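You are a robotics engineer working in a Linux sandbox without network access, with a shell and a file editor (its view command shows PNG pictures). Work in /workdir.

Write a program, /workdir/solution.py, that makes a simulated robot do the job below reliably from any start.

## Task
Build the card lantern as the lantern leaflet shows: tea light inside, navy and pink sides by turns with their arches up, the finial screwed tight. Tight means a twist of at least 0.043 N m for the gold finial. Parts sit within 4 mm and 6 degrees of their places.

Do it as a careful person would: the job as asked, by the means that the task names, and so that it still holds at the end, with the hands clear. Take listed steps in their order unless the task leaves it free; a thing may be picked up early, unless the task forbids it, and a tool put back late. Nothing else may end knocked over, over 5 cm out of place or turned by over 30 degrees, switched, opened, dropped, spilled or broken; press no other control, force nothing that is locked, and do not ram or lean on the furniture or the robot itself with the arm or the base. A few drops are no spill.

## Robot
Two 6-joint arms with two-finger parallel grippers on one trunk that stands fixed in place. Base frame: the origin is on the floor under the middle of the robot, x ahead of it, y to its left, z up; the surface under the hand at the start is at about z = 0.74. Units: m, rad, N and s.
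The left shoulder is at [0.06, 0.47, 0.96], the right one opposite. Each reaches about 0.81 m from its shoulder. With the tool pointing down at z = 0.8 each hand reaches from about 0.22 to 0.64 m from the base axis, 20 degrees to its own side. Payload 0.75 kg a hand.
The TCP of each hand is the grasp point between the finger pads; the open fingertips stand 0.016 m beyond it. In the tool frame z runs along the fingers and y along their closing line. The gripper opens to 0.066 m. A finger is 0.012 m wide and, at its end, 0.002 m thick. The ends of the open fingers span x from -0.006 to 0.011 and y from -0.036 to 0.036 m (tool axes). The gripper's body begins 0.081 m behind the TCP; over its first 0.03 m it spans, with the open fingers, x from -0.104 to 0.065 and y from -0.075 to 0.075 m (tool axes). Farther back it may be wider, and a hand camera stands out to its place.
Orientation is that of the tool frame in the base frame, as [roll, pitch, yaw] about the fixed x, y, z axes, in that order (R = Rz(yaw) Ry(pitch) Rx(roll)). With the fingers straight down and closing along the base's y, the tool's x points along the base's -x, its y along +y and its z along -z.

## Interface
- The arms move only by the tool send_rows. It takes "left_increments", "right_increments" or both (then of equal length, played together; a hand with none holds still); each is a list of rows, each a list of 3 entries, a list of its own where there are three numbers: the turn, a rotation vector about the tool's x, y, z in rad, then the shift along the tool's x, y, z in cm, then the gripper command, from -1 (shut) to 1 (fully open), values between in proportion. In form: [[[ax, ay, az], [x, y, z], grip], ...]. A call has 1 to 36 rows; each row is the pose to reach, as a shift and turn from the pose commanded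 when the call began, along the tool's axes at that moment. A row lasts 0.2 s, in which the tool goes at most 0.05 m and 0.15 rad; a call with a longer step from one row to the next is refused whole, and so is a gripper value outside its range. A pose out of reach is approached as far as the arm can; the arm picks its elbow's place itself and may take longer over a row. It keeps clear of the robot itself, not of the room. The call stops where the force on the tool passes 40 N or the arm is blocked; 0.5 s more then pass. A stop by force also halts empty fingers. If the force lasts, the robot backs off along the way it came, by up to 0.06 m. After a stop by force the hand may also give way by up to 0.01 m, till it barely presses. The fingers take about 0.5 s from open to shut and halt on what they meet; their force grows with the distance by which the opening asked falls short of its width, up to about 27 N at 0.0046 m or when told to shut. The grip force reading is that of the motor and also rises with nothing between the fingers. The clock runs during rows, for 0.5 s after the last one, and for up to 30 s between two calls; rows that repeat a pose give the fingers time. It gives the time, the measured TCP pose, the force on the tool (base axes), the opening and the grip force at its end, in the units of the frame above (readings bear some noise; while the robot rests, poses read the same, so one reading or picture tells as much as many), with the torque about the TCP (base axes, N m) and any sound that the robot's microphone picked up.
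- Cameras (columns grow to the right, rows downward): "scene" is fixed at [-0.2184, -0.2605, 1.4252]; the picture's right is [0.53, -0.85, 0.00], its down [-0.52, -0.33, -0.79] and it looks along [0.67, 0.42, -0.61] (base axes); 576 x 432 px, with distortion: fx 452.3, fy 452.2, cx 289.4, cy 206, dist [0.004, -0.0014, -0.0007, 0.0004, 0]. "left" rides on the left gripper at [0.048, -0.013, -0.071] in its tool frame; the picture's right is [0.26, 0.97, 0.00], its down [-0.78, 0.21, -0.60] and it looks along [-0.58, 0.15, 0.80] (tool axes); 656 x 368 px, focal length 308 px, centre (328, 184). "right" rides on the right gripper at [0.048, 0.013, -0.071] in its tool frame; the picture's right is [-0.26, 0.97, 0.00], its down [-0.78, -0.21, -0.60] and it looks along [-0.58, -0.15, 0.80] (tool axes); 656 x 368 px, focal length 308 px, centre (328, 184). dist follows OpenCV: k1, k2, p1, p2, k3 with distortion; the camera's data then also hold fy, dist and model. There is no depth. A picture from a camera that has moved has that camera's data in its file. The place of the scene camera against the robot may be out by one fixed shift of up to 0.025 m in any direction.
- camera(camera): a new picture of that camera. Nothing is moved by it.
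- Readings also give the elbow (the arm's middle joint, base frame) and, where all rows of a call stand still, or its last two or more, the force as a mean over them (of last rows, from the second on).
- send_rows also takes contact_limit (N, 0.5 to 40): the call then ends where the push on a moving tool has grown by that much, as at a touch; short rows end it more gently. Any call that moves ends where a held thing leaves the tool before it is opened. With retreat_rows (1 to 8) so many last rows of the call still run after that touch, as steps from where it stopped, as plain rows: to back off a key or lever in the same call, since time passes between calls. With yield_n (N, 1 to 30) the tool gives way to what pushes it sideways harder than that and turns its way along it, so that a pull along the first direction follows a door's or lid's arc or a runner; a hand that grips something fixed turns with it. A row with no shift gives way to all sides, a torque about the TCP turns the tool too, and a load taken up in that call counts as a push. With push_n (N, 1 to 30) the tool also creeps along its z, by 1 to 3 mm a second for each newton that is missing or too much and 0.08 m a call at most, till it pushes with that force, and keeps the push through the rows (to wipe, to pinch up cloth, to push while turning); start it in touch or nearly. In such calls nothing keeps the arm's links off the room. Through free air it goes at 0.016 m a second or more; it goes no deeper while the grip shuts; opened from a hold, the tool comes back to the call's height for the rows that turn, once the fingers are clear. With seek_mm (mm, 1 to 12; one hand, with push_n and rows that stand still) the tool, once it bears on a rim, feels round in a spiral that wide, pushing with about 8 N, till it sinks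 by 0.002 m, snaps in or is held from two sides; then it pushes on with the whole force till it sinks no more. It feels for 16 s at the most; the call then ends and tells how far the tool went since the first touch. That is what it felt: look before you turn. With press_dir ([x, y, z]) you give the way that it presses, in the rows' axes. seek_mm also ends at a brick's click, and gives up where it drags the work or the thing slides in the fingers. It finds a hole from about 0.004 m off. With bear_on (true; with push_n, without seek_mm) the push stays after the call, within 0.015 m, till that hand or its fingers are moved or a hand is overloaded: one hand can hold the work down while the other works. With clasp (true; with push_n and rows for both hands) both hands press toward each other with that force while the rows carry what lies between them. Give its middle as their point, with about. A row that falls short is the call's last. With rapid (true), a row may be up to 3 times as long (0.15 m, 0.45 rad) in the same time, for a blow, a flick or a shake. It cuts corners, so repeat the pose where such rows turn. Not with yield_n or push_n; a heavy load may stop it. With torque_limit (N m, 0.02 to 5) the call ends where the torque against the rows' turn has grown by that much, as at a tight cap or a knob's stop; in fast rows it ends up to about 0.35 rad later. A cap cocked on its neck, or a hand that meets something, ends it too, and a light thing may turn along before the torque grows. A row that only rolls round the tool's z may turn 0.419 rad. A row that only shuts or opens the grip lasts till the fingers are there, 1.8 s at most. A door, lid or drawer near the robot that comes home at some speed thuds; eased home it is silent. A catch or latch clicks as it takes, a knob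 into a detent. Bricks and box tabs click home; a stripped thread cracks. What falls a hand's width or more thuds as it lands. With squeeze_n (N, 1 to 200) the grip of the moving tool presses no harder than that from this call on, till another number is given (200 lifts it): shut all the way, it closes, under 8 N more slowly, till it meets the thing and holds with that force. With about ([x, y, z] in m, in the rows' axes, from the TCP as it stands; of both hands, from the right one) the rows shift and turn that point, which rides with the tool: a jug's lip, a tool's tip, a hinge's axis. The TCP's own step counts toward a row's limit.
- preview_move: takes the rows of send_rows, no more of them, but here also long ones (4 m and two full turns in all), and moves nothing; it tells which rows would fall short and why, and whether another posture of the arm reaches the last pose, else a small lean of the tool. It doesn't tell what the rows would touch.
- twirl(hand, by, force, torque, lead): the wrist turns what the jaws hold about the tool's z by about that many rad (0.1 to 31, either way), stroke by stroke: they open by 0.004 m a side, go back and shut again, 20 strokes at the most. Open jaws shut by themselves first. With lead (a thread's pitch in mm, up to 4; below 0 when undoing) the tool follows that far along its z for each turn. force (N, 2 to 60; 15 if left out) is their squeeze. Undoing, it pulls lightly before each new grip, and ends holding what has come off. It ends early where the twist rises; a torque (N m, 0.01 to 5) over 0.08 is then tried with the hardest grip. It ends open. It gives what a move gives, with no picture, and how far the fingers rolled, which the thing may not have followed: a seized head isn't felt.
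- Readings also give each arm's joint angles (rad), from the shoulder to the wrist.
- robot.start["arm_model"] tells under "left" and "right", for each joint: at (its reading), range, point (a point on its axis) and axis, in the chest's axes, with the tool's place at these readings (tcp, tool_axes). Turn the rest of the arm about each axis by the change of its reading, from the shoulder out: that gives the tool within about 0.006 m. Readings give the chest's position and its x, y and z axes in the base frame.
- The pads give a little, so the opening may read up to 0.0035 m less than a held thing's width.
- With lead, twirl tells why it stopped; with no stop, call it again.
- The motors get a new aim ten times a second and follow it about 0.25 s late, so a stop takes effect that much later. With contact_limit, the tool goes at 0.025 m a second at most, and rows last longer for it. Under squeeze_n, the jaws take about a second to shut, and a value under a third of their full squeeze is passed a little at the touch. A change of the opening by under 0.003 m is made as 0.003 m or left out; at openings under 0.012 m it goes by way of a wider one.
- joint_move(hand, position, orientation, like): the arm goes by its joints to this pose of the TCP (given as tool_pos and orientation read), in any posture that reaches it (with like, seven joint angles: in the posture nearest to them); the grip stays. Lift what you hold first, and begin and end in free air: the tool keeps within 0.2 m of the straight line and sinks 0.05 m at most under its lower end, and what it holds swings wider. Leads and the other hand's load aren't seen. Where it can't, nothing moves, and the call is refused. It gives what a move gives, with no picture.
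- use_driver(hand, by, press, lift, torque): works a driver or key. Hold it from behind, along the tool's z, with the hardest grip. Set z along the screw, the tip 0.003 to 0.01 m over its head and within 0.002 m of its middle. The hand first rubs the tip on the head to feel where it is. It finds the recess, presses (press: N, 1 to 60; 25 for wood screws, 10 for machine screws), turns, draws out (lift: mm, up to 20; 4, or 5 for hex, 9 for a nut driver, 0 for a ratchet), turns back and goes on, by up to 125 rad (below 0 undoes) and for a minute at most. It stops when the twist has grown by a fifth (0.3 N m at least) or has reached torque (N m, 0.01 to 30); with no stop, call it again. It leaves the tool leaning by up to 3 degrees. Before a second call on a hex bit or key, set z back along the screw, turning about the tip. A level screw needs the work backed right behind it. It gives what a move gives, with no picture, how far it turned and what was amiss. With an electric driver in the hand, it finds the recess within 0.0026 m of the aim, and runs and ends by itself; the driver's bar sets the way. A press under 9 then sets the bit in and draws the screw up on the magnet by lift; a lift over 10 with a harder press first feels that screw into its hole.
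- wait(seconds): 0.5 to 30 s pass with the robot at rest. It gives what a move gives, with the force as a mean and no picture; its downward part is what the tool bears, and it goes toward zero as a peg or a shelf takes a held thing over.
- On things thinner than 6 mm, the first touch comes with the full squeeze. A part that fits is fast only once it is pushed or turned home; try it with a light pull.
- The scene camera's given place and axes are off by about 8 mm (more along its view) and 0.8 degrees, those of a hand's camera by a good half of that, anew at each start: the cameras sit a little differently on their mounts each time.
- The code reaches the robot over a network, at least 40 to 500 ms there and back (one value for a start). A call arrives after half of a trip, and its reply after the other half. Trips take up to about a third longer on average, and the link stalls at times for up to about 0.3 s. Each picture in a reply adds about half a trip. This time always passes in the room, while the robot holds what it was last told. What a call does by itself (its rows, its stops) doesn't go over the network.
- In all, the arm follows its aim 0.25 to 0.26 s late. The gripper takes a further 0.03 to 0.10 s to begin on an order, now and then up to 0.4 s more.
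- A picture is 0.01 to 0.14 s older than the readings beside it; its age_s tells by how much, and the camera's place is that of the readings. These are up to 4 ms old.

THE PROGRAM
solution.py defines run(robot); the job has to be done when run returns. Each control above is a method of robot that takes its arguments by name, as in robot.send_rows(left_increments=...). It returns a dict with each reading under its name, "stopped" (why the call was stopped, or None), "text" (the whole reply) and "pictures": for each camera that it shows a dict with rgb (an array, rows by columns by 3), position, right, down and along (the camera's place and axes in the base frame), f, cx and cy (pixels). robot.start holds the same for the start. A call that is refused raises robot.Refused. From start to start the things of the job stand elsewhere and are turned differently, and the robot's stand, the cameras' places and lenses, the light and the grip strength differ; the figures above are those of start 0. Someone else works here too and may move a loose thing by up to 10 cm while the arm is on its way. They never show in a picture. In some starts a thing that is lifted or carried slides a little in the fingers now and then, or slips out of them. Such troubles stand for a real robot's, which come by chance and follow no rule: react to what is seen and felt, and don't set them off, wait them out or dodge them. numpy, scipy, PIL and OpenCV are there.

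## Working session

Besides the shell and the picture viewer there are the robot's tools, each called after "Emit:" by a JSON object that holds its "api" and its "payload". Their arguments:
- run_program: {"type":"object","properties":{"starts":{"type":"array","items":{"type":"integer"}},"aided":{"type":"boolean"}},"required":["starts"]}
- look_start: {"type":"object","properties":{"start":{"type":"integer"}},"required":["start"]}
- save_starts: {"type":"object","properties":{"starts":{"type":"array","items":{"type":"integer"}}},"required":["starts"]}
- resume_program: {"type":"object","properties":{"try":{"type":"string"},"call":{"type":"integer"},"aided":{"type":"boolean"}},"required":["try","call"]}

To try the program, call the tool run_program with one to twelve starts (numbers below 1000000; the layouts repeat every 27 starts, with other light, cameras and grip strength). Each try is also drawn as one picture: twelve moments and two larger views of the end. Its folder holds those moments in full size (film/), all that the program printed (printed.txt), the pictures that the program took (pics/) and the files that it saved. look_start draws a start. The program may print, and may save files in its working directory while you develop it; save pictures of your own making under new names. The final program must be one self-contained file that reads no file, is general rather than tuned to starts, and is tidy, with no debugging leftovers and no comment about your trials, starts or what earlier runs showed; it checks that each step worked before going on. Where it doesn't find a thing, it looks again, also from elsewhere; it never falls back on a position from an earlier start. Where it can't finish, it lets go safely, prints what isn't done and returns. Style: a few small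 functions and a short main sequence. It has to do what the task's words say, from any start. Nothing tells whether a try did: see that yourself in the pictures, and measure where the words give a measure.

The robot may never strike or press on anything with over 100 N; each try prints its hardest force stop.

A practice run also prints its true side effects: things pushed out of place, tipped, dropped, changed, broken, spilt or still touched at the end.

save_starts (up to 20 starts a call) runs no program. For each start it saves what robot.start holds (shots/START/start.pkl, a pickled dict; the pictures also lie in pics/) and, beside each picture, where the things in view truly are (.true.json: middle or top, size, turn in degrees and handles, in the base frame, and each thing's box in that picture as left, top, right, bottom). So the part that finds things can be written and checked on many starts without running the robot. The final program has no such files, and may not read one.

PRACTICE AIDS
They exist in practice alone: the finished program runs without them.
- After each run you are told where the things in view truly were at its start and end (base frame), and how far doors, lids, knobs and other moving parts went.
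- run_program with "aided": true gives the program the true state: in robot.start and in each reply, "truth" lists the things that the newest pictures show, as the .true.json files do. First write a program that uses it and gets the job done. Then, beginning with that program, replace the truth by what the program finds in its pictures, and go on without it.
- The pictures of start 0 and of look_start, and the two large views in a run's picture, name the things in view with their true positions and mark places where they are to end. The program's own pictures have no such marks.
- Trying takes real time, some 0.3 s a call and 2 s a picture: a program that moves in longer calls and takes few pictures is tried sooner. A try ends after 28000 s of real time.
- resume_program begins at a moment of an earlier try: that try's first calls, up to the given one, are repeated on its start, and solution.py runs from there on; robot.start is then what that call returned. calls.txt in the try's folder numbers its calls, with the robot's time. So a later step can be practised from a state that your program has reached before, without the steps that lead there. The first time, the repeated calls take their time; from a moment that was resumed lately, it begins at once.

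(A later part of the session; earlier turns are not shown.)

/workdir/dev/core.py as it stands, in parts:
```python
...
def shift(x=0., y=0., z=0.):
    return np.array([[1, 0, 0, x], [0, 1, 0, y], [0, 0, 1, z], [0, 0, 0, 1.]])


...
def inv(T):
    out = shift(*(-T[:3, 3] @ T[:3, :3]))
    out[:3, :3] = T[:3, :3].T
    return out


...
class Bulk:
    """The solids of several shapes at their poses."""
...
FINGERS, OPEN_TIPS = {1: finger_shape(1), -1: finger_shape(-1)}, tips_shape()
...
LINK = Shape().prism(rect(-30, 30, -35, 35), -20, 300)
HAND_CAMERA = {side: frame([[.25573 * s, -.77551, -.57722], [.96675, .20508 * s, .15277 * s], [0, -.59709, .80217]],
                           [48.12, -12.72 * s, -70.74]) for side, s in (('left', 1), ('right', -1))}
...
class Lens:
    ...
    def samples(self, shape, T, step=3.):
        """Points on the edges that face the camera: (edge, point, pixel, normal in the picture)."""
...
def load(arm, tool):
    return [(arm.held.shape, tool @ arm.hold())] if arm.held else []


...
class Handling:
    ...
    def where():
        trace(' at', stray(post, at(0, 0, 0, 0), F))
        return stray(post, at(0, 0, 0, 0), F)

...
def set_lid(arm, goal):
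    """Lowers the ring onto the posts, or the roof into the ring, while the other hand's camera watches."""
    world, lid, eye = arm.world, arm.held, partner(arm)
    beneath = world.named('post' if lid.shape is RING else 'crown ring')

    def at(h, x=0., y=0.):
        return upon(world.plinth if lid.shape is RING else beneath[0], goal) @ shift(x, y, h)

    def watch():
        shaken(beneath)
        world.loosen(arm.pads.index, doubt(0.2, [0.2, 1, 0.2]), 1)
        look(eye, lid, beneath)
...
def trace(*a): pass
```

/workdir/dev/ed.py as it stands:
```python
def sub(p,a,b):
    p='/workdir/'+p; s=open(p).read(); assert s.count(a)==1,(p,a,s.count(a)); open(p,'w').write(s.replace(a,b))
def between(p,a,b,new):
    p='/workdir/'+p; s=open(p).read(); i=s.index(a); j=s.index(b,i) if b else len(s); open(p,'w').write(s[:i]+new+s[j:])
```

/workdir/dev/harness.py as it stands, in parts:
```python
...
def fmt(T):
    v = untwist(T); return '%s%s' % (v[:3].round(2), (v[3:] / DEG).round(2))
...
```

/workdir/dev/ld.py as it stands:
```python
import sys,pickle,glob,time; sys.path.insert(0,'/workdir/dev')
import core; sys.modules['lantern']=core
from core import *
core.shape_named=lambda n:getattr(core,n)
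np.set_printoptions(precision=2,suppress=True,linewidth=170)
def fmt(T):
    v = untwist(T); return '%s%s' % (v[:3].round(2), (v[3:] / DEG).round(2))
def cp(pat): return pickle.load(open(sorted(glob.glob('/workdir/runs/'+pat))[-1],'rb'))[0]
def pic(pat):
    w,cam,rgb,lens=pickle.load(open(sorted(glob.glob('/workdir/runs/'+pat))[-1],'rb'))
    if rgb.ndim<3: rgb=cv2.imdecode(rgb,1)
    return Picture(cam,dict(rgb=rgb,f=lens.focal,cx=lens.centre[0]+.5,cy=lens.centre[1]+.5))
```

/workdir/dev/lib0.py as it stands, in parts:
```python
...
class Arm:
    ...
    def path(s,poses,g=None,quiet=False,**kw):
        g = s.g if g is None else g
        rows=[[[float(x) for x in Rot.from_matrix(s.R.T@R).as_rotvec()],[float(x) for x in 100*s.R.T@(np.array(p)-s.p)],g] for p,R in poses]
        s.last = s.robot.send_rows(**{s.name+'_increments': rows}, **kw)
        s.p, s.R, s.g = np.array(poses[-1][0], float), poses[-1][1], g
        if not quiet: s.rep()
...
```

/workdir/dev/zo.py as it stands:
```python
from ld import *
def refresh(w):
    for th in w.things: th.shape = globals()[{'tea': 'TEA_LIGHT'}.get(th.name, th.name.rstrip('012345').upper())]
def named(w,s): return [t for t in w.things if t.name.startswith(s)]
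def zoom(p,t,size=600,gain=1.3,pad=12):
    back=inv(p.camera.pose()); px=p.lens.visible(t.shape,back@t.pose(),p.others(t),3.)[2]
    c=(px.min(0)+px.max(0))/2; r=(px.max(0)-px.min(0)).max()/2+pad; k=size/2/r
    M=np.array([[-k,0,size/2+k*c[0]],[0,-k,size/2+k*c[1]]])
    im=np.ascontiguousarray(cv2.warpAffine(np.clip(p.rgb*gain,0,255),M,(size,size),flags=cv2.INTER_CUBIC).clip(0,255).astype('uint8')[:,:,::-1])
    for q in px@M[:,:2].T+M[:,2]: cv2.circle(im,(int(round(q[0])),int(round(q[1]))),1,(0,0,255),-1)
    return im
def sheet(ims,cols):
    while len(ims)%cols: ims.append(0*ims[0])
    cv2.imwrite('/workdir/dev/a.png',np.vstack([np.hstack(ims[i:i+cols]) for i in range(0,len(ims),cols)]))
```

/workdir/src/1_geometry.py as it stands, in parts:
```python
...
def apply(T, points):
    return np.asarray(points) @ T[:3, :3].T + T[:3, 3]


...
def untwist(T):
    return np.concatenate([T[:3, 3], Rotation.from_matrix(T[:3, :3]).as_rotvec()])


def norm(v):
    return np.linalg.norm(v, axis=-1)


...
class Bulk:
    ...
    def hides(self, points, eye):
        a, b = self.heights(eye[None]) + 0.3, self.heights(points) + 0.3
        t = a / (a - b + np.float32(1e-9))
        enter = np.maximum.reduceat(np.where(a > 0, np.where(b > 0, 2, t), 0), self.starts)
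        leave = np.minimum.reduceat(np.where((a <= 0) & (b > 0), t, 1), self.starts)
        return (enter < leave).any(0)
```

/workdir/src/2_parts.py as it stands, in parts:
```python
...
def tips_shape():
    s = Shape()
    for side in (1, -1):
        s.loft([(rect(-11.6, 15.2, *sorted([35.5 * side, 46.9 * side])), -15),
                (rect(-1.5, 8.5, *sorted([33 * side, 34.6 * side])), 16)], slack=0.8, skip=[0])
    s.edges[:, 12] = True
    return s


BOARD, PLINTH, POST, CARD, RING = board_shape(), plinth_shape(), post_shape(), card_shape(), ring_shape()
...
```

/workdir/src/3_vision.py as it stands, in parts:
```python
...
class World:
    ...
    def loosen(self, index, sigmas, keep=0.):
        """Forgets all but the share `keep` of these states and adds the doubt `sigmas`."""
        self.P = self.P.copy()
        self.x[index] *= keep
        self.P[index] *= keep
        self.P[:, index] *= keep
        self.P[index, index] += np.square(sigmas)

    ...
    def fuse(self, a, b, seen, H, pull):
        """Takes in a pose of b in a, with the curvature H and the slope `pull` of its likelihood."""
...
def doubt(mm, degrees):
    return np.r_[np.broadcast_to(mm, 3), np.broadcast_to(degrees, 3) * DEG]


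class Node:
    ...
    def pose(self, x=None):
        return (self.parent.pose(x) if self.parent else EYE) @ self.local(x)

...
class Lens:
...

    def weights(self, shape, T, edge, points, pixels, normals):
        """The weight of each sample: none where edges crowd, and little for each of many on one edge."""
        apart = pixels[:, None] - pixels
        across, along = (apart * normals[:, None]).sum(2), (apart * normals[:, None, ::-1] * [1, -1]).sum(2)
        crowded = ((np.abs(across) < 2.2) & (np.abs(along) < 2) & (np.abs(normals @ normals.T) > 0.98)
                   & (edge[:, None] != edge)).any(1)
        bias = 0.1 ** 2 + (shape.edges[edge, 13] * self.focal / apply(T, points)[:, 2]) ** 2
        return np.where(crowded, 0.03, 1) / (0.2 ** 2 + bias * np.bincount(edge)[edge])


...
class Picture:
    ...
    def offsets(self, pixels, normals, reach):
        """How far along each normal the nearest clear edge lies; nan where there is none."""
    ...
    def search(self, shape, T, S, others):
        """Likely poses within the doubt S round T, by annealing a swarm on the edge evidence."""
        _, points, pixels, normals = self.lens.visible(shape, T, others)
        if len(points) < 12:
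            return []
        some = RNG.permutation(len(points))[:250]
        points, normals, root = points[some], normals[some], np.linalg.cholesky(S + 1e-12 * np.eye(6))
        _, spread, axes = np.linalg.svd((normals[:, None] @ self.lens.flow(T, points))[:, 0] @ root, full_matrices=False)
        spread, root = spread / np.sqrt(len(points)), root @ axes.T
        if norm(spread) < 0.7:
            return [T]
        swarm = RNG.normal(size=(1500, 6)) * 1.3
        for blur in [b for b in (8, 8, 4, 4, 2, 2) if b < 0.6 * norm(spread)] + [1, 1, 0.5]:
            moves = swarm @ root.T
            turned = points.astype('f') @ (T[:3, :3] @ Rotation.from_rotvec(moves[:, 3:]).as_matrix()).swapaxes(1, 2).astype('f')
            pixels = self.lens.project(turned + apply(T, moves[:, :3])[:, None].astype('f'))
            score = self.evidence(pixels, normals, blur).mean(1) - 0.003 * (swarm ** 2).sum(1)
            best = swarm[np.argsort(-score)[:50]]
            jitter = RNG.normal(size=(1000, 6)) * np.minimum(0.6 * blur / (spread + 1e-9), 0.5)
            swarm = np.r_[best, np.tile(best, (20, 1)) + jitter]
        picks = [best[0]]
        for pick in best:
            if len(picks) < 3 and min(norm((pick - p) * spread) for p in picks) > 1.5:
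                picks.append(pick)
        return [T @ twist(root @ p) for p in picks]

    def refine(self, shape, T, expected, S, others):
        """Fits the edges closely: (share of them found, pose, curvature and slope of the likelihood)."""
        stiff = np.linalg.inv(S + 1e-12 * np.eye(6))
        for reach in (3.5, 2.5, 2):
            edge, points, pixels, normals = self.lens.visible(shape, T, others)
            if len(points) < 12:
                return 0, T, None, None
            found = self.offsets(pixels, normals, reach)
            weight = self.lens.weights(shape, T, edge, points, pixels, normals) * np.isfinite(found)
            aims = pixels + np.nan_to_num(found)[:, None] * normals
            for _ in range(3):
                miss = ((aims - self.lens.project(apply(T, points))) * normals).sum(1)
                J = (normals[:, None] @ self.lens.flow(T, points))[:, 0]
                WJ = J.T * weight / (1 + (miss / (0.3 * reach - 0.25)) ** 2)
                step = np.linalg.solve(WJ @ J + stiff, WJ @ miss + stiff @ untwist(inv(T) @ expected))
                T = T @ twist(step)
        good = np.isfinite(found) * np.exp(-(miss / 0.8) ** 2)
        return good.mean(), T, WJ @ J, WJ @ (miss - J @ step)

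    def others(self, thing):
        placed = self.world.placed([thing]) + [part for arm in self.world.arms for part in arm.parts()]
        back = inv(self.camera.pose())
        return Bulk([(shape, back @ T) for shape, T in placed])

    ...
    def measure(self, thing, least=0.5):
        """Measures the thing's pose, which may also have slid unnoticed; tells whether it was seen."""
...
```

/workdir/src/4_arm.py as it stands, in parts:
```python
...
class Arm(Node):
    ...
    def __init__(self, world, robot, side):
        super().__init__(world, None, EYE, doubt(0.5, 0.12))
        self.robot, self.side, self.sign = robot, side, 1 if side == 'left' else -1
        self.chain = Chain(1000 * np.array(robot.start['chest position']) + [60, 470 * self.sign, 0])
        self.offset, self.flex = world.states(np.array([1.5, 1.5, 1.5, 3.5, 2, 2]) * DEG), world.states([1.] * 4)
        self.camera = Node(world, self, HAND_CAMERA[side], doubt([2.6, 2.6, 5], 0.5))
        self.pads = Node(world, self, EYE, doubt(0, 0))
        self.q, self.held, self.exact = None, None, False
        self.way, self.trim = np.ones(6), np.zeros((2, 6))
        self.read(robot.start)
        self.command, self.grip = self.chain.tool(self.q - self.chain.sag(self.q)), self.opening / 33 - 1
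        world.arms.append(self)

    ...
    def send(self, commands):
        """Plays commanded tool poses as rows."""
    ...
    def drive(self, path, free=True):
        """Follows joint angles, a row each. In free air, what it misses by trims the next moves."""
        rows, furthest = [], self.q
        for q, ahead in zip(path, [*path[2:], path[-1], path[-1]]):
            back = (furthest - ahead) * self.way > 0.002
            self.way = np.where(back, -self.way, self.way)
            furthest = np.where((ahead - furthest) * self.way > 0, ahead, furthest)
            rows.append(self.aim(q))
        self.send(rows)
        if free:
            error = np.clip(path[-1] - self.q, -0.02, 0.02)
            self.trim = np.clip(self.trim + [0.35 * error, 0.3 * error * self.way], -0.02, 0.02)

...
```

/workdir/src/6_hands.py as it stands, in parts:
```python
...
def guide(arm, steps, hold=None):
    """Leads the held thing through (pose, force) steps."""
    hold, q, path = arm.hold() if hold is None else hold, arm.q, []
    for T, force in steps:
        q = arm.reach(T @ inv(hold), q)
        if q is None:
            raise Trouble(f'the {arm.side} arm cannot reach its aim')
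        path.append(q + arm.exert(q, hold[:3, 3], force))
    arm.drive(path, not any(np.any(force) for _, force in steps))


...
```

View /workdir/dev/a.png

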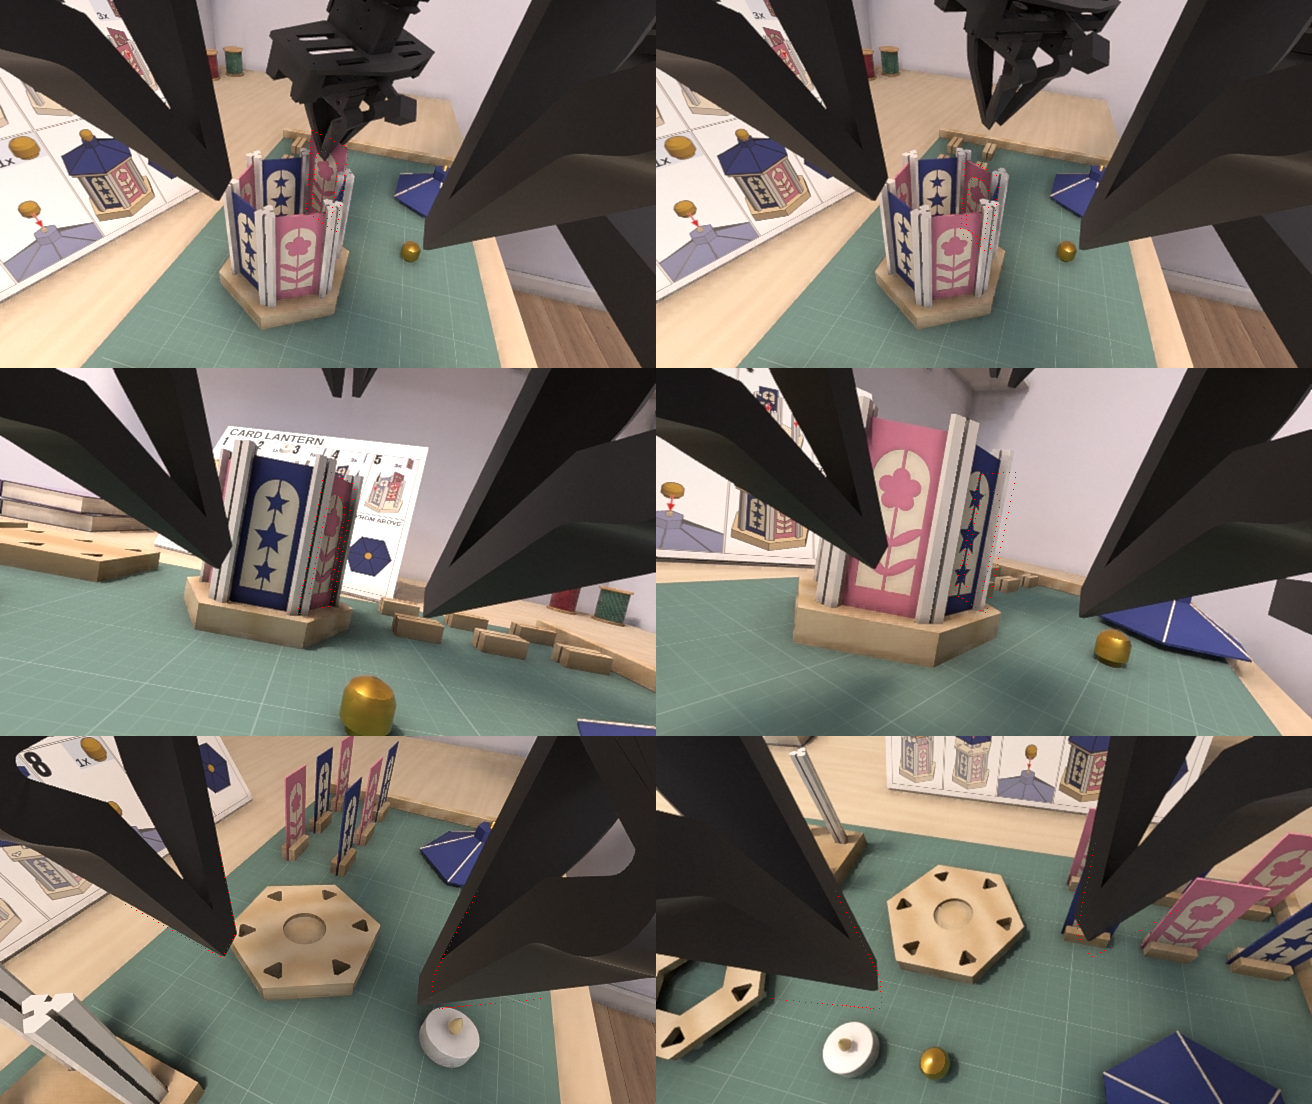

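```bash
cd /workdir/dev;  python - <<'EOF'
from zo import *
ims=[]
for r,n in (('039_start1',15),('039_start13',8),('039_start17',8),('039_start2',8),('039_start9',19),('039_start3',8)):
    w,cam,rgb,lens=pickle.load(open(f'/workdir/runs/{r}/v{n:04d}.pkl','rb'))
    p=pic(f'{r}/v{n:04d}.pkl'); arm=p.camera.parent
    share,fit=p.fit(arm,OPEN_TIPS,Bulk([(LINK, shift(z=-1000))]))
    im=np.ascontiguousarray(np.clip(p.rgb*1.5,0,255).astype('uint8')[:,:,::-1])
    for q in p.lens.samples(OPEN_TIPS,fit[0],3.)[2]: cv2.circle(im,(int(round(q[0])),int(round(q[1]))),0,(0,0,255),-1)
    print(r,share,fmt(inv(HAND_CAMERA[arm.side])@inv(fit[0])),arm.opening)
    ims.append(im[::-1,::-1])
sheet(ims,2)
EOF
```

```text
039_start1 0.2968955181641146 [-0.18 -1.16 -2.52][ 0.07 -0.01  0.01] 65.9
039_start13 0.22738096733929788 [-1.18 -1.87 -2.63][ 0.12 -0.08 -0.06] 66.10000000000001
039_start17 0.25771772396288134 [ 0.21 -2.55 -3.52][ 0.15  0.02 -0.01] 66.0
039_start2 0.39682519178934234 [0.57 0.7  0.93][-0.04  0.04 -0.01] 66.0
039_start9 0.4670326704726813 [ 0.55 -1.64 -2.14][ 0.1   0.04 -0.02] 66.0
039_start3 0.9204343296127797 [-1.3  -0.35  1.95][ 0.03 -0.09 -0.03] 66.0
```

View /workdir/dev/a.png

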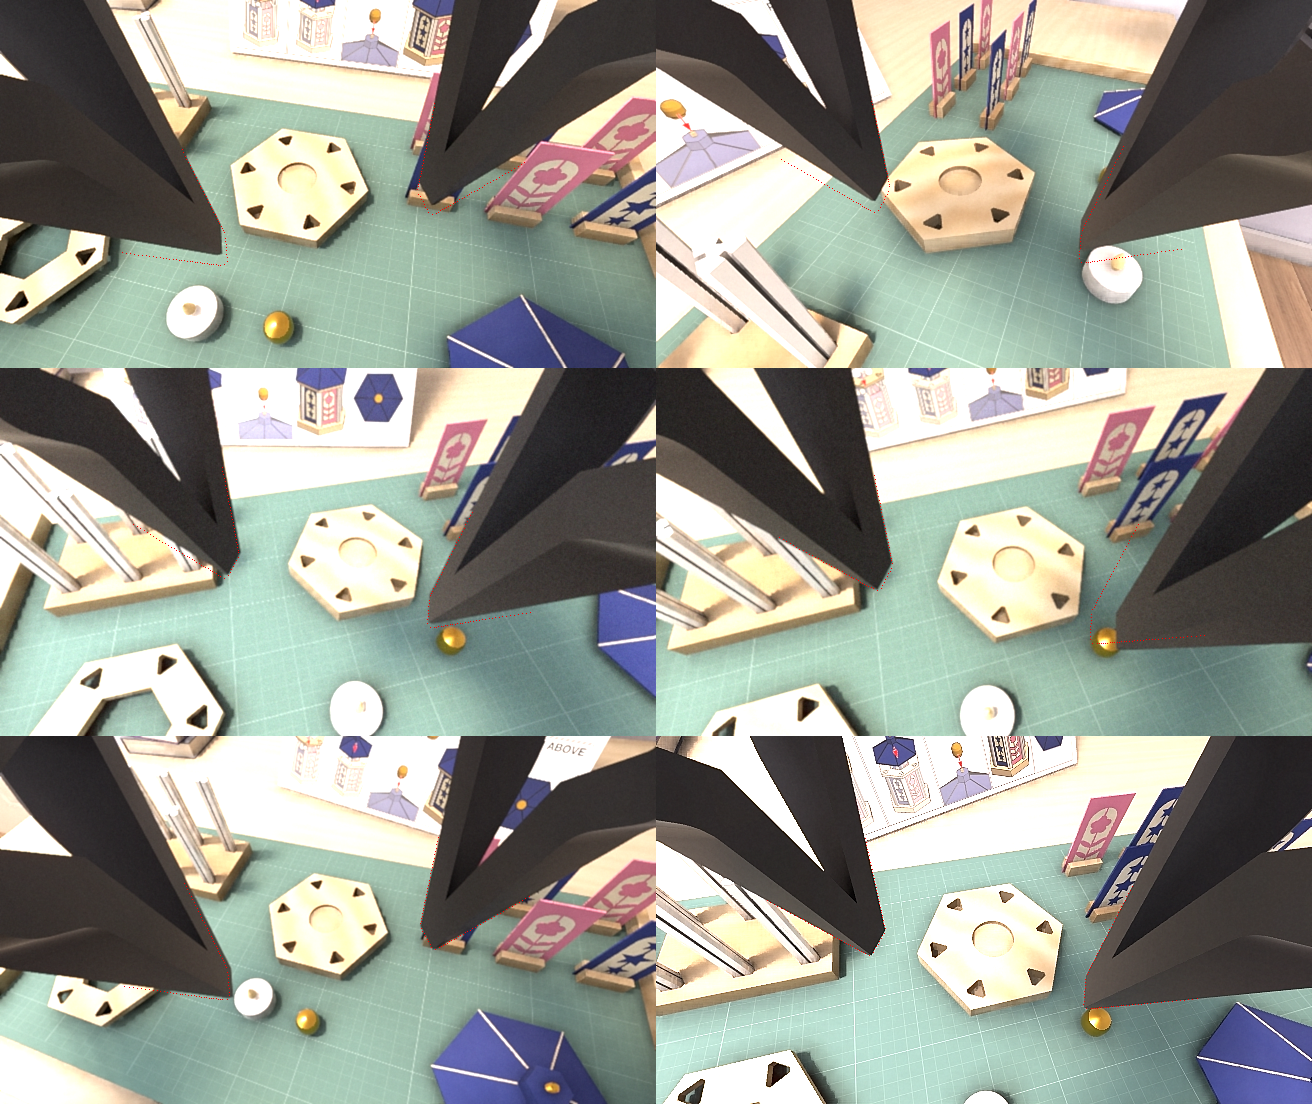

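```bash
cd /workdir; awk '/VERIFY roof/{f=1} f' runs/039_start3/printed.txt | grep -v "fit . board" | sed 's/  */ /g' | head -42 | cut -c1-140; awk '/VERIFY roof/{f=1} f' runs/039_start3/printed.txt | grep -E "screw|Once" | tail -n +6 | awk '{print $1,$5,$NF}' | tr '\n' ';'; echo; awk '/PLAN/{f=1} f' runs/039_start13/printed.txt | grep -v "fit . board" | sed 's/  */ /g' | head -24 | cut -c1-140
```

```text
[395 900s] VERIFY roof True [ 0.39 -0.35 0.5 0. -0.02 0.26] [ 3.14 -2.9 0.04][-0.01 -0. -3.53]
[395 900s] CHECKPOINT roof wall 1107 cpu 85 {'send_rows': 954, 'joint_move': 1, 'camera': 66}
[395 900s] PLAN 2.6 finial right [-4. 0. 21.] az 99 tilt 40 -> right [-4. 0. 21.] az 80 tilt 40
[398 909s] fit r plinth 0.80 m2 [ 0.31 0.68 -0.09][-0. -0.08 0.11]
[398 909s] fit r finial 0.67 m1 [-0.46 -0.3 -0.05][-0.01 -0.04 -0.46]
[398 909s] fit r finial 0.66 m0 [-0.65 -0.28 0.05][-0.02 -0.04 0.29]
[401 914s] grab finial 0.0
Once more, since the finial is not between the fingers.
[403 918s] PLAN 2.6 finial right [-4. 0. 21.] az 98 tilt 40 -> right [-4. 0. 21.] az 80 tilt 40
[406 921s] fit r plinth 0.84 m1 [ 0.13 -0.02 0.1 ][-0.02 0.04 0.03]
[406 921s] fit r finial 0.23 m0 [-0.01 0.03 0.03][ 0.02 -0.02 0.91]
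[406 921s] fit r finial 0.25 m31 [ 8.79 37.55 0.04][-0.02 0.02 -3.78]
[407 921s] fit r plinth 0.21 m1 [-0.01 -0. 0.03][0.01 0.03 0. ]
[407 921s] fit r plinth 0.55 m4 [1.88 1.18 0.09][-0.01 -0.03 0.1 ]
[407 921s] spot finial 0.40 [-145 -22 0]
[410 924s] fit r plinth 0.81 m1 [-0.24 0.17 -0.24][-0.03 -0. 0.08]
[410 924s] spot finial 0.92 [-153 -14 0]
[410 924s] fit r finial 0.76 m0 [1.64 0.86 0.01][-0.04 -0.01 1.88]
[410 924s] PLAN 2.6 finial left [-4. 0. 21.] az -98 tilt 40 -> left [-4. 0. 21.] az -60 tilt 40
[413 930s] fit l plinth 0.97 m1 [-0.02 -0.16 0.39][-0.02 -0.03 0.01]
[413 930s] fit l finial 0.78 m1 [-0.29 -0.04 -0.15][-0.01 -0. 1.66]
[418 936s] grab finial 20.7
[419 939s] CHECKPOINT held wall 1153 cpu 91 {'send_rows': 991, 'joint_move': 1, 'camera': 70}
[422 952s] fit l finial 0.67 m2 [ 0.06 -0.42 0.85][-0.64 -1.84 0.02]
[422 952s] fit l finial 0.65 m0 [-0.64 -0.18 1.12][ 0.03 -2. -0.08]
[422 952s] fit l roof 0.78 m5 [ 1.57 -0.49 0.05][-0.09 0.01 0.05]
[423 952s] fit l roof 0.79 m2 [-0.55 -0.84 -0.3 ][-0.15 0.14 0.27]
[423 952s] fit l finial 0.72 m1 [-0.12 0.02 0.1 ][ 0.1 -0.23 0.02]
[423 952s] fit l finial 0.71 m0 [-0.66 0.17 0.33][ 0.51 -0.33 0.04]
[423 952s] screw True 23.60 [-0.36 2.48 23.6 ][-0.12 -2.35 4.83] -3.4
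[425 955s] fit l roof 0.70 m2 [ 1.26 -0.12 0.56][-0.08 -0.1 0.05]
[425 955s] fit l finial 0.70 m0 [-0.05 0.02 0.01][0.04 0.06 0.07]
[425 955s] fit l finial 0.70 m0 [-0.54 0.09 0.11][0.21 0.35 0.15]
[425 955s] screw True 9.27 [-2.9 3.06 9.26][0.78 0.17 5.19] -3.5
[430 964s] fit l roof 0.75 m3 [2.03 0.5 0.54][ 0.17 0.2 -0.95]
[430 964s] fit l finial 0.70 m1 [ 0.07 0.21 -0.42][0.02 0.32 0.06]
[430 964s] fit l finial 0.72 m0 [ 0.24 0.26 -0.51][0.05 0.47 0.19]
[430 964s] screw True 5.82 [-0.1 0.31 5.82][ -0.04 -0.37 -95.14] -4.5
[433 969s] fit l roof 0.69 m1 [-0.34 0.2 0.43][-0.1 -0. 0.19]
[433 969s] fit l finial 0.67 m1 [ 0. -0.12 -0.07][ 0.39 -0.21 -0.01]
[433 969s] screw True 5.70 [-0.01 -0.03 5.7 ][ 0.22 -0.4 -63.78] -3.8
[438 979s] fit l roof 0.72 m1 [ 0.03 -0. 0.34][-0.08 0.04 -1.51]
[438 5.41 -5.4;[443 5.15 -5.2;[448 4.95 -5.2;[453 4.66 -6.3;[458 4.34 -7.0;[463 4.10 -6.6;[468 3.85 -7.0;[473 3.55 -7.1;[478 3.27 -6.4;[483 3.06 -6.7;[488 2.83 -7.1;[493 2.51 -7.4;[498 2.24 -7.0;[503 2.00 -7.2;[508 1.70 -7.1;[513 1.39 -7.1;[518 1.14 -7.2;[523 0.90 -7.1;[528 0.56 -6.6;[529 0.57 -6.7;[532 0.55 -6.4;[534 0.54 -6.5;[536 0.52 -6.0;[538 0.52 -6.2;[540 0.49 -6.3;[542 0.49 -6.7;[544 0.49 -6.7;[546 0.49 -6.5;[549 0.33 -6.5;[552 0.28 -6.2;[554 0.25 -6.2;[556 0.23 -6.0;[558 0.22 -6.5;[560 0.20 -7.8;[562 0.20 -9.4;[564 0.16 -9.8;[566 0.14 -9.8;[569 0.13 -8.0;
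[24 63s] PLAN 2.5 tea light right [-2. 0. 27.] az 29 tilt 20 -> right [-2. 0. 27.] az 40 tilt 20
[27 71s] fit r plinth 0.97 m2 [-0.32 -0.07 0.25][-0.02 0.11 -0.05]
[27 71s] fit r tea light 0.80 m4 [0.25 0.44 0.23][-0.08 -0.07 -7.11]
[33 80s] grab tea light 35.3
[34 84s] CHECKPOINT held wall 66 cpu 6 {'send_rows': 51, 'joint_move': 1, 'camera': 8}
[36 88s] fit r plinth 0.97 m3 [0.14 0.27 0.24][-0.02 -0.11 0.01]
[36 88s] fit r tea light 0.71 m0 [ 0.66 -0.29 -0.69][-0.17 0.05 -0.01]
[36 88s] fit r tea light 0.71 m0 [ 0.62 -0.29 -0.66][ 0.02 0.12 -0.06]
[37 92s] hover [-0.27 -1.82 7.49 -0.02 0.19 0. ]
[38 95s] stir [ 2.15 1.71 7.08 0.07 -0.5 -0.25]
[39 97s] feed [ 1.96 2.11 4.38 0.01 -0.5 0.01]
[40 98s] feed [ 2.99 2.08 4.53 0.08 -0.9 -0.07]
Once more, since the tea light does not go into the recess.
[41 101s] CHECKPOINT held wall 85 cpu 7 {'send_rows': 68, 'joint_move': 1, 'camera': 9}
[43 102s] fit r plinth 0.97 m2 [0.52 0.76 0.15][ 0.05 -0.03 0.01]
[43 102s] fit r tea light 0.73 m0 [ 0.04 0.01 -0.05][-0.02 0. 0.01]
[43 102s] fit r tea light 0.74 m0 [ 0.06 0.01 -0.06][-0.05 -0.02 0.04]
[44 106s] hover [-0.31 -0.45 8.79 0.02 0.11 0.15]
[45 109s] stir [ 0.04 0.62 3.44 0.14 -0.29 0.03]
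[46 110s] feed [ 0.8 0.4 -0.48 0.13 -0.06 0.03]
[50 116s] fit r plinth 0.96 m1 [-0.2 -0.36 -0.16][ 0.03 -0.01 -0.08]
[50 116s] fit r tea light 0.89 m2 [ 0.92 0.08 -0.27][-0.49 0.37 -0. ]
[50 116s] VERIFY tea light True [ 0.92 0.08 -0.27 -0.49 0.37 0. ] [0.55 1.1 0.01][ 0.01 -0. -0.08]
[50 116s] CHECKPOINT tea light wall 101 cpu 8 {'send_rows': 82, 'joint_move': 1, 'camera': 11}
```

View /workdir/runs/039_start9/film.png

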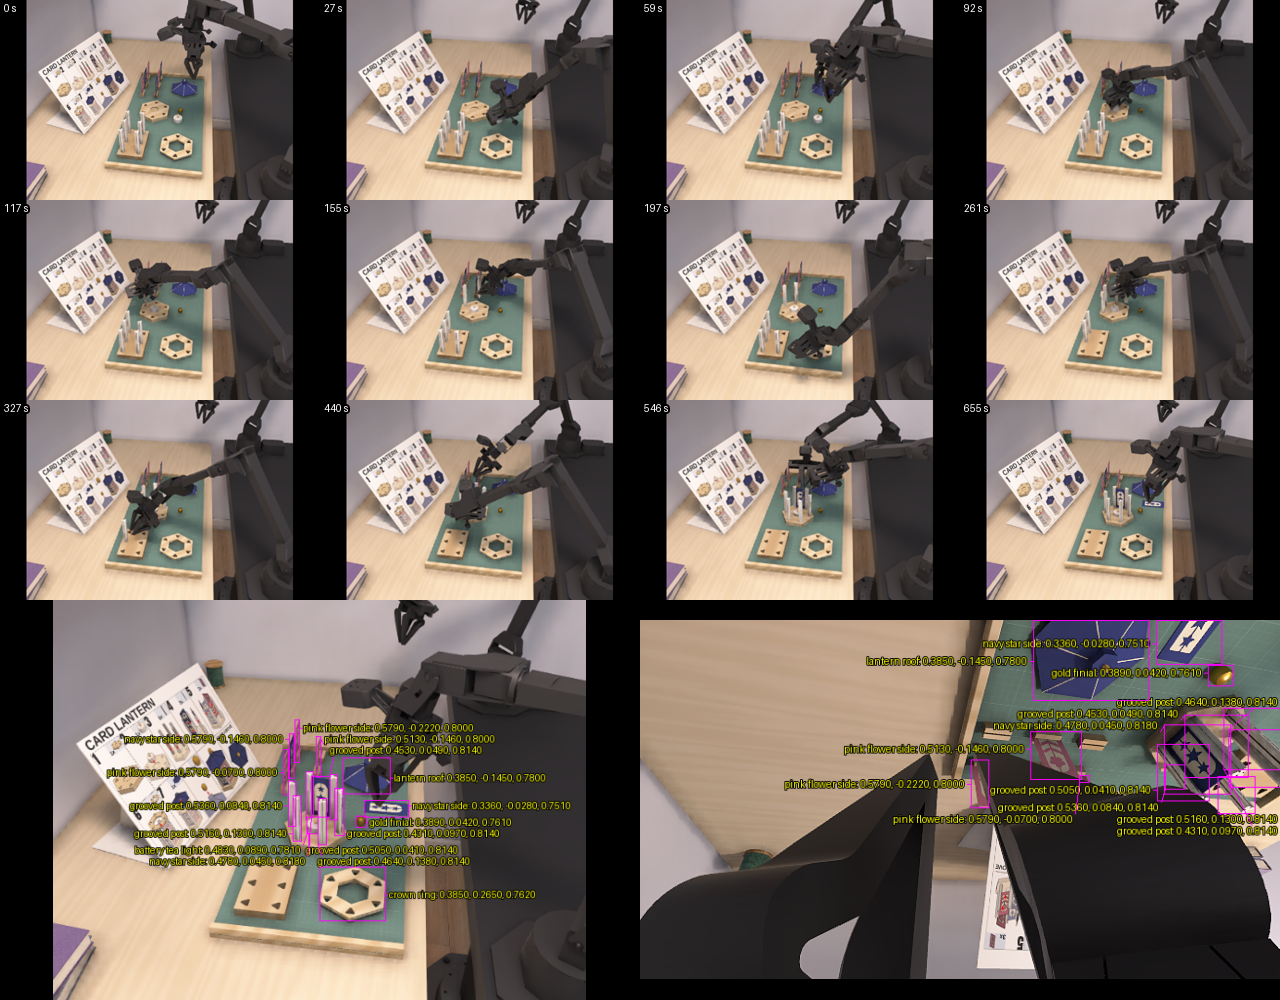

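```bash
cd /workdir; grep -E "^\[(31[0-9]|32[0-9]|33[0-2]) " runs/039_start13/printed.txt | grep -v "fit . board" | sed 's/  */ /g' | tail -32| cut -c1-130; cat runs/039_start{2,3,9,13,17}/printed.txt | grep -E "fit . (navy|pink|post|plinth|tea|crown|roof|finial|board)" | sed 's/navy side\|pink side/card/; s/tea light/tea/; s/crown ring/ring/' | awk '{k=$5; b=int($6*10); h[k,b]++; n[k]++} END{for(k in n){printf "%8s",k; for(b=2;b<10;b++) printf " %4d",h[k,b]; print ""}}'
```

```text
[316 779s] fit l post 0.77 m0 [-0. -0.03 0.02][ 0.3 -0.39 -0.6 ]
[316 779s] fit l post 0.80 m0 [-0.02 0.02 -0.01][ 0.35 -0.11 0.2 ]
[319 788s] fit l plinth 0.77 m18 [-2.21 -0.26 -0. ][ 0.03 0.05 -0.22]
[319 788s] fit l pink side 0.85 m12 [ 1.28 -1.26 -0.86][-0.12 -0.2 -0.64]
[319 788s] fit l post 0.78 m0 [0. 0. 0.01][-0.03 -0.4 -0.07]
[319 788s] fit l post 0.75 m2 [ 0.01 -0. -0. ][-2.28 0.82 0.66]
[319 788s] depth True [ 1.55 25.05 88.12 1.19 -20.95 88.13] [ 4.85 -0.63 3.24 3.29]
[321 793s] fit l plinth 0.83 m1 [-0.22 0.21 -0.03][ 0.03 -0.01 -0.12]
[321 793s] fit l pink side 0.76 m1 [ 0.34 -0.11 0.15][-0.1 -0.11 -0.07]
[321 793s] fit l post 0.78 m1 [-0.01 0.03 -0.02][-0.39 -1.2 -0.5 ]
[321 793s] fit l post 0.76 m0 [-0. -0. 0.01][ 0.74 -0.99 0.06]
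[321 793s] depth True [ -0.1 23.46 51.51 -0.27 -22.54 51.52] [ 3.25 -1.42 1.87 -1.4 ]
[323 799s] fit l plinth 0.80 m0 [ 0.17 0.03 -0.05][ 0.01 -0.01 -0.13]
[323 799s] fit l pink side 0.75 m2 [ 0.22 0.66 -0.09][ 0.49 -0.18 -0.2 ]
[323 799s] fit l post 0.85 m1 [-0.01 0.07 0.02][-0.74 1.8 0.1 ]
[323 799s] fit l post 0.72 m0 [-0.01 0.01 -0. ][ 0.74 0.29 -0.55]
[323 799s] depth True [ 1.45 23.54 30.95 1.27 -22.46 30.61] [ 1.79 0.92 1.36 -0.1 ]
[327 805s] fit l plinth 0.78 m1 [ 0.25 0.08 -0.04][ 0.03 0. -0.2 ]
[327 805s] fit l pink side 0.46 m59 [-1.87 1. 33.14][-1.27 -3.15 0.63]
[327 805s] fit l post 0.78 m0 [-0.01 0.07 -0.01][-0.21 -0.34 -0.38]
[327 805s] fit l post 0.73 m0 [-0.01 0.02 -0. ][ 0.09 -0.39 0.85]
[327 805s] VERIFY pink side False [0. 0. 0. 0. 0. 0.] [-0.46 1.34 0.02][-0. -0. -0.72]
[327 805s] station left [-1.36 1.1 0.78 0.93 1.06 -1.65] 1.2035342313940252
[330 818s] fit l plinth 0.90 m0 [ 0.15 -0.04 0.02][-0.01 -0.04 0.1 ]
[330 818s] fit l pink side 0.65 m18 [ 8.07 -0.81 -3.79][0.72 0.64 2.71]
[330 818s] fit l post 0.81 m4 [-0.16 0.25 -0.18][-0.09 0.26 0.04]
[330 818s] fit l post 0.93 m2 [-0.18 -0.07 -0.08][-0.12 0.06 -0.81]
[330 818s] VERIFY pink side True [ 8.22 -0.95 -3.62 0.8 0.62 2.68] [-0.21 1.3 0.02][-0. -0. -0.65]
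[330 818s] station left [-0.86 0.66 1.7 1.39 -0.3 -1.22] 0.6331097059035627
[332 828s] fit l plinth 0.88 m1 [ 0.32 0.28 -0.04][ 0.05 -0.09 0.11]
[332 828s] fit l post 0.91 m2 [-0.13 0.12 -0.07][ 0.02 0.15 -0.25]
[332 828s] VERIFY pink side False [ 8.24 -0.97 -3.61 0.8 0.62 2.66] [-0.12 1.31 0.02][-0. -0. -0.6]
  finial    2    0    2   12   30   14    1    0
   board    4    6    7    8   18   29   92  148
    ring    0    0    0    0    0    0    2    7
    card    4   58   14    1   12   23   63   24
  plinth    5   41   30    4    4   38   97  200
    roof    0    0    2    3    6   41    8    0
    post    3   44   43    9   23   91  115   47
     tea    0    0    0    0    1   16    7    3
```

```bash
cd /workdir && cat > /tmp/e3.py <<'EOF'
import sys; sys.path.insert(0,'/workdir/dev')
from ed import *
sub('src/1_geometry.py',"return (enter < leave).any(0)","return ((0 < enter) & (enter < leave)).any(0)")
sub('src/2_parts.py',"slack=0.8, skip=[0])","slack=0.4, skip=[0])")
sub('src/4_arm.py',"doubt([2.6, 2.6, 5], 0.5))","doubt([3, 3, 6], 0.5))")
sub('src/3_vision.py','''    def weights(self, shape, T, edge, points, pixels, normals):''','''    def slack(self, shape, T, edge, points):
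        """How many pixels the real edges may lie off these samples."""
        return shape.edges[edge, 13] * self.focal / apply(T, points)[:, 2]

    def weights(self, shape, T, edge, points, pixels, normals):''')
sub('src/3_vision.py',"bias = 0.1 ** 2 + (shape.edges[edge, 13] * self.focal / apply(T, points)[:, 2]) ** 2","bias = 0.1 ** 2 + self.slack(shape, T, edge, points) ** 2")
sub('src/3_vision.py',"            found = self.offsets(pixels, normals, reach)\n","            found, slack = self.offsets(pixels, normals, reach), self.lens.slack(shape, T, edge, points)\n")
sub('src/3_vision.py',"(1 + (miss / (0.3 * reach - 0.25)) ** 2)","(1 + (miss / np.hypot(0.3 * reach - 0.25, slack)) ** 2)")
sub('src/3_vision.py',"np.exp(-(miss / 0.8) ** 2)\n        return good.mean(), T, WJ @ J, WJ @ (miss - J @ step)","""np.exp(-(miss / np.hypot(0.8, slack / 2)) ** 2)
        off = untwist(inv(expected) @ T)
        return good.mean() - 0.002 * off @ stiff @ off, T, WJ @ J, WJ @ (miss - J @ step)""")
sub('src/3_vision.py','''"""Fits the edges closely: (share of them found, pose, curvature and slope of the likelihood)."""''','''"""Fits the edges closely: (share of them found, less for a far pose; pose; curvature and slope of the likelihood)."""''')
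sub('src/3_vision.py',"""        picks = [best[0]]
        for pick in best:
            if len(picks) < 3 and min(norm((pick - p) * spread) for p in picks) > 1.5:""","""        picks = [best[0]]
        for pick in [np.zeros(6), *best]:
            if len(picks) < 4 and min(norm((pick - p) * spread) for p in picks) > 1.5:""")
sub('src/4_arm.py',"""            back = (furthest - ahead) * self.way > 0.002
            self.way = np.where(back, -self.way, self.way)
            furthest = np.where((ahead - furthest) * self.way > 0, ahead, furthest)
""","""            back = ((furthest - ahead) * self.way > 0.002) & ((q - furthest) * self.way < 0.002)
            self.way = np.where(back, -self.way, self.way)
            furthest = np.where((q - furthest) * self.way > 0, q, furthest)
""")
sub('src/4_arm.py',"        self.send(rows)\n","        trace('drive', self, path, free)\n        self.send(rows)\n")
sub('src/6_hands.py',"    arm.drive(path, not any(np.any(force) for _, force in steps))","    arm.drive(path, False)")
EOF
python /tmp/e3.py; python mk.py; cd dev; python - <<'EOF'
from zo import *
for r,n in (('039_start1',8),('039_start1',15),('039_start13',8),('039_start13',15),('039_start17',8),('039_start17',19),('039_start2',8),('039_start2',19),('039_start9',8),('039_start9',19),('039_start3',8),('039_start3',19)):
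    p=pic(f'{r}/v{n:04d}.pkl'); arm=p.camera.parent; w=p.world
    w.loosen(arm.camera.index,doubt([3,3,6],.5))
    share,fit=p.fit(arm,OPEN_TIPS,Bulk([(LINK, shift(z=-1000))])); w.fuse(arm.camera,arm,*fit)
    e=pic(f'{r}/v0*.pkl').world; a=next(a for a in e.arms if a.side==arm.side)
    f=lambda w,a:'%s+-%s'%((w.x[a.camera.index]/doubt(1,1)),np.sqrt(np.diag(w.P))[a.camera.index][:3].round(1))
    print(r[4:],arm.side,'%.2f'%share,f(w,arm),'| end',f(e,a))
for n in (327,330):
    p=pic(f'039_start13/v{n:04d}.pkl'); w=p.world; t=w.things[13]
    p.measure(w.board),p.measure(w.plinth); s,f=p.fit(t,CARD,p.others(t)); print(s,fmt(inv(t.pose())@p.camera.pose()@f[0]))
EOF
```

```text
start1 left 0.97 [-1.67  1.12 -7.57 -0.04 -0.04 -0.21]+-[0.9 0.8 0.7] | end [ 0.72 -1.76 -7.44  0.61  0.07  0.09]+-[2.3 1.6 2. ]
start1 right 0.92 [-0.69 -4.54  0.12  0.17 -0.01 -0.12]+-[0.9 0.7 0.6] | end [ 0.   -3.89  0.08  0.   -0.14 -0.1 ]+-[0.5 0.5 0.5]
start13 left 0.94 [-1.5  -5.46 -2.02  0.24 -0.09 -0.07]+-[0.9 0.8 0.7] | end [-1.56 -5.61 -1.42  0.08 -0.16  0.24]+-[0.4 0.4 0.3]
start13 right 0.93 [-4.2  -0.25 -3.57  0.01 -0.24  0.16]+-[0.9 0.8 0.7] | end [-3.88 -0.58 -2.89 -0.23 -0.33  0.33]+-[0.3 0.3 0.3]
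start17 left 0.88 [ 0.61 -3.6  -4.39  0.11  0.01 -0.08]+-[0.9 0.8 0.7] | end [ 1.22 -4.14 -3.99 -0.28 -0.38 -0.29]+-[0.3 0.4 0.3]
start17 right 0.96 [-0.37 -1.31  2.2   0.08 -0.06  0.25]+-[0.9 0.7 0.6] | end [ 0.18 -1.58  2.56 -0.27 -0.08 -0.06]+-[0.6 0.5 0.6]
start2 left 0.94 [ 3.33 -0.63 11.2   0.05  0.16  0.02]+-[0.8 0.7 0.6] | end [ 3.06  0.35 11.39  0.4   0.2   0.07]+-[0.3 0.3 0.3]
start2 right 0.87 [-4.56  2.48 -6.13 -0.15 -0.22  0.17]+-[0.9 0.8 0.7] | end [-6.82  0.46 -4.28 -0.63  0.36  0.46]+-[0.6 0.8 0.8]
start9 left 0.95 [-3.42  1.34  1.74 -0.1  -0.2   0.06]+-[0.9 0.7 0.6] | end [-3.61  0.51  2.46 -0.2  -0.1   0.14]+-[0.3 0.4 0.3]
start9 right 0.89 [ 1.   -1.48 -3.9   0.14  0.07 -0.11]+-[0.9 0.8 0.7] | end [ 0.83 -0.64 -3.46  0.7   0.13 -0.19]+-[0.6 0.7 0.5]
start3 left 0.98 [-1.39 -0.42  2.15  0.02 -0.07 -0.03]+-[0.9 0.7 0.6] | end [-1.53 -0.88  2.64 -0.05 -0.01  0.19]+-[0.3 0.3 0.2]
start3 right 0.92 [ 2.48 -1.34  4.25  0.11  0.07  0.23]+-[0.8 0.7 0.6] | end [ 3.39 -1.14  4.66  0.32 -0.47  0.05]+-[0.3 0.4 0.3]
0.8420169533518864 [-0.02  0.13 -0.09][-0.27 -0.36 -0.62]
0.7810970092296112 [-0.28 -0.9  -0.05][-0.66 -0.43  1.52]
```

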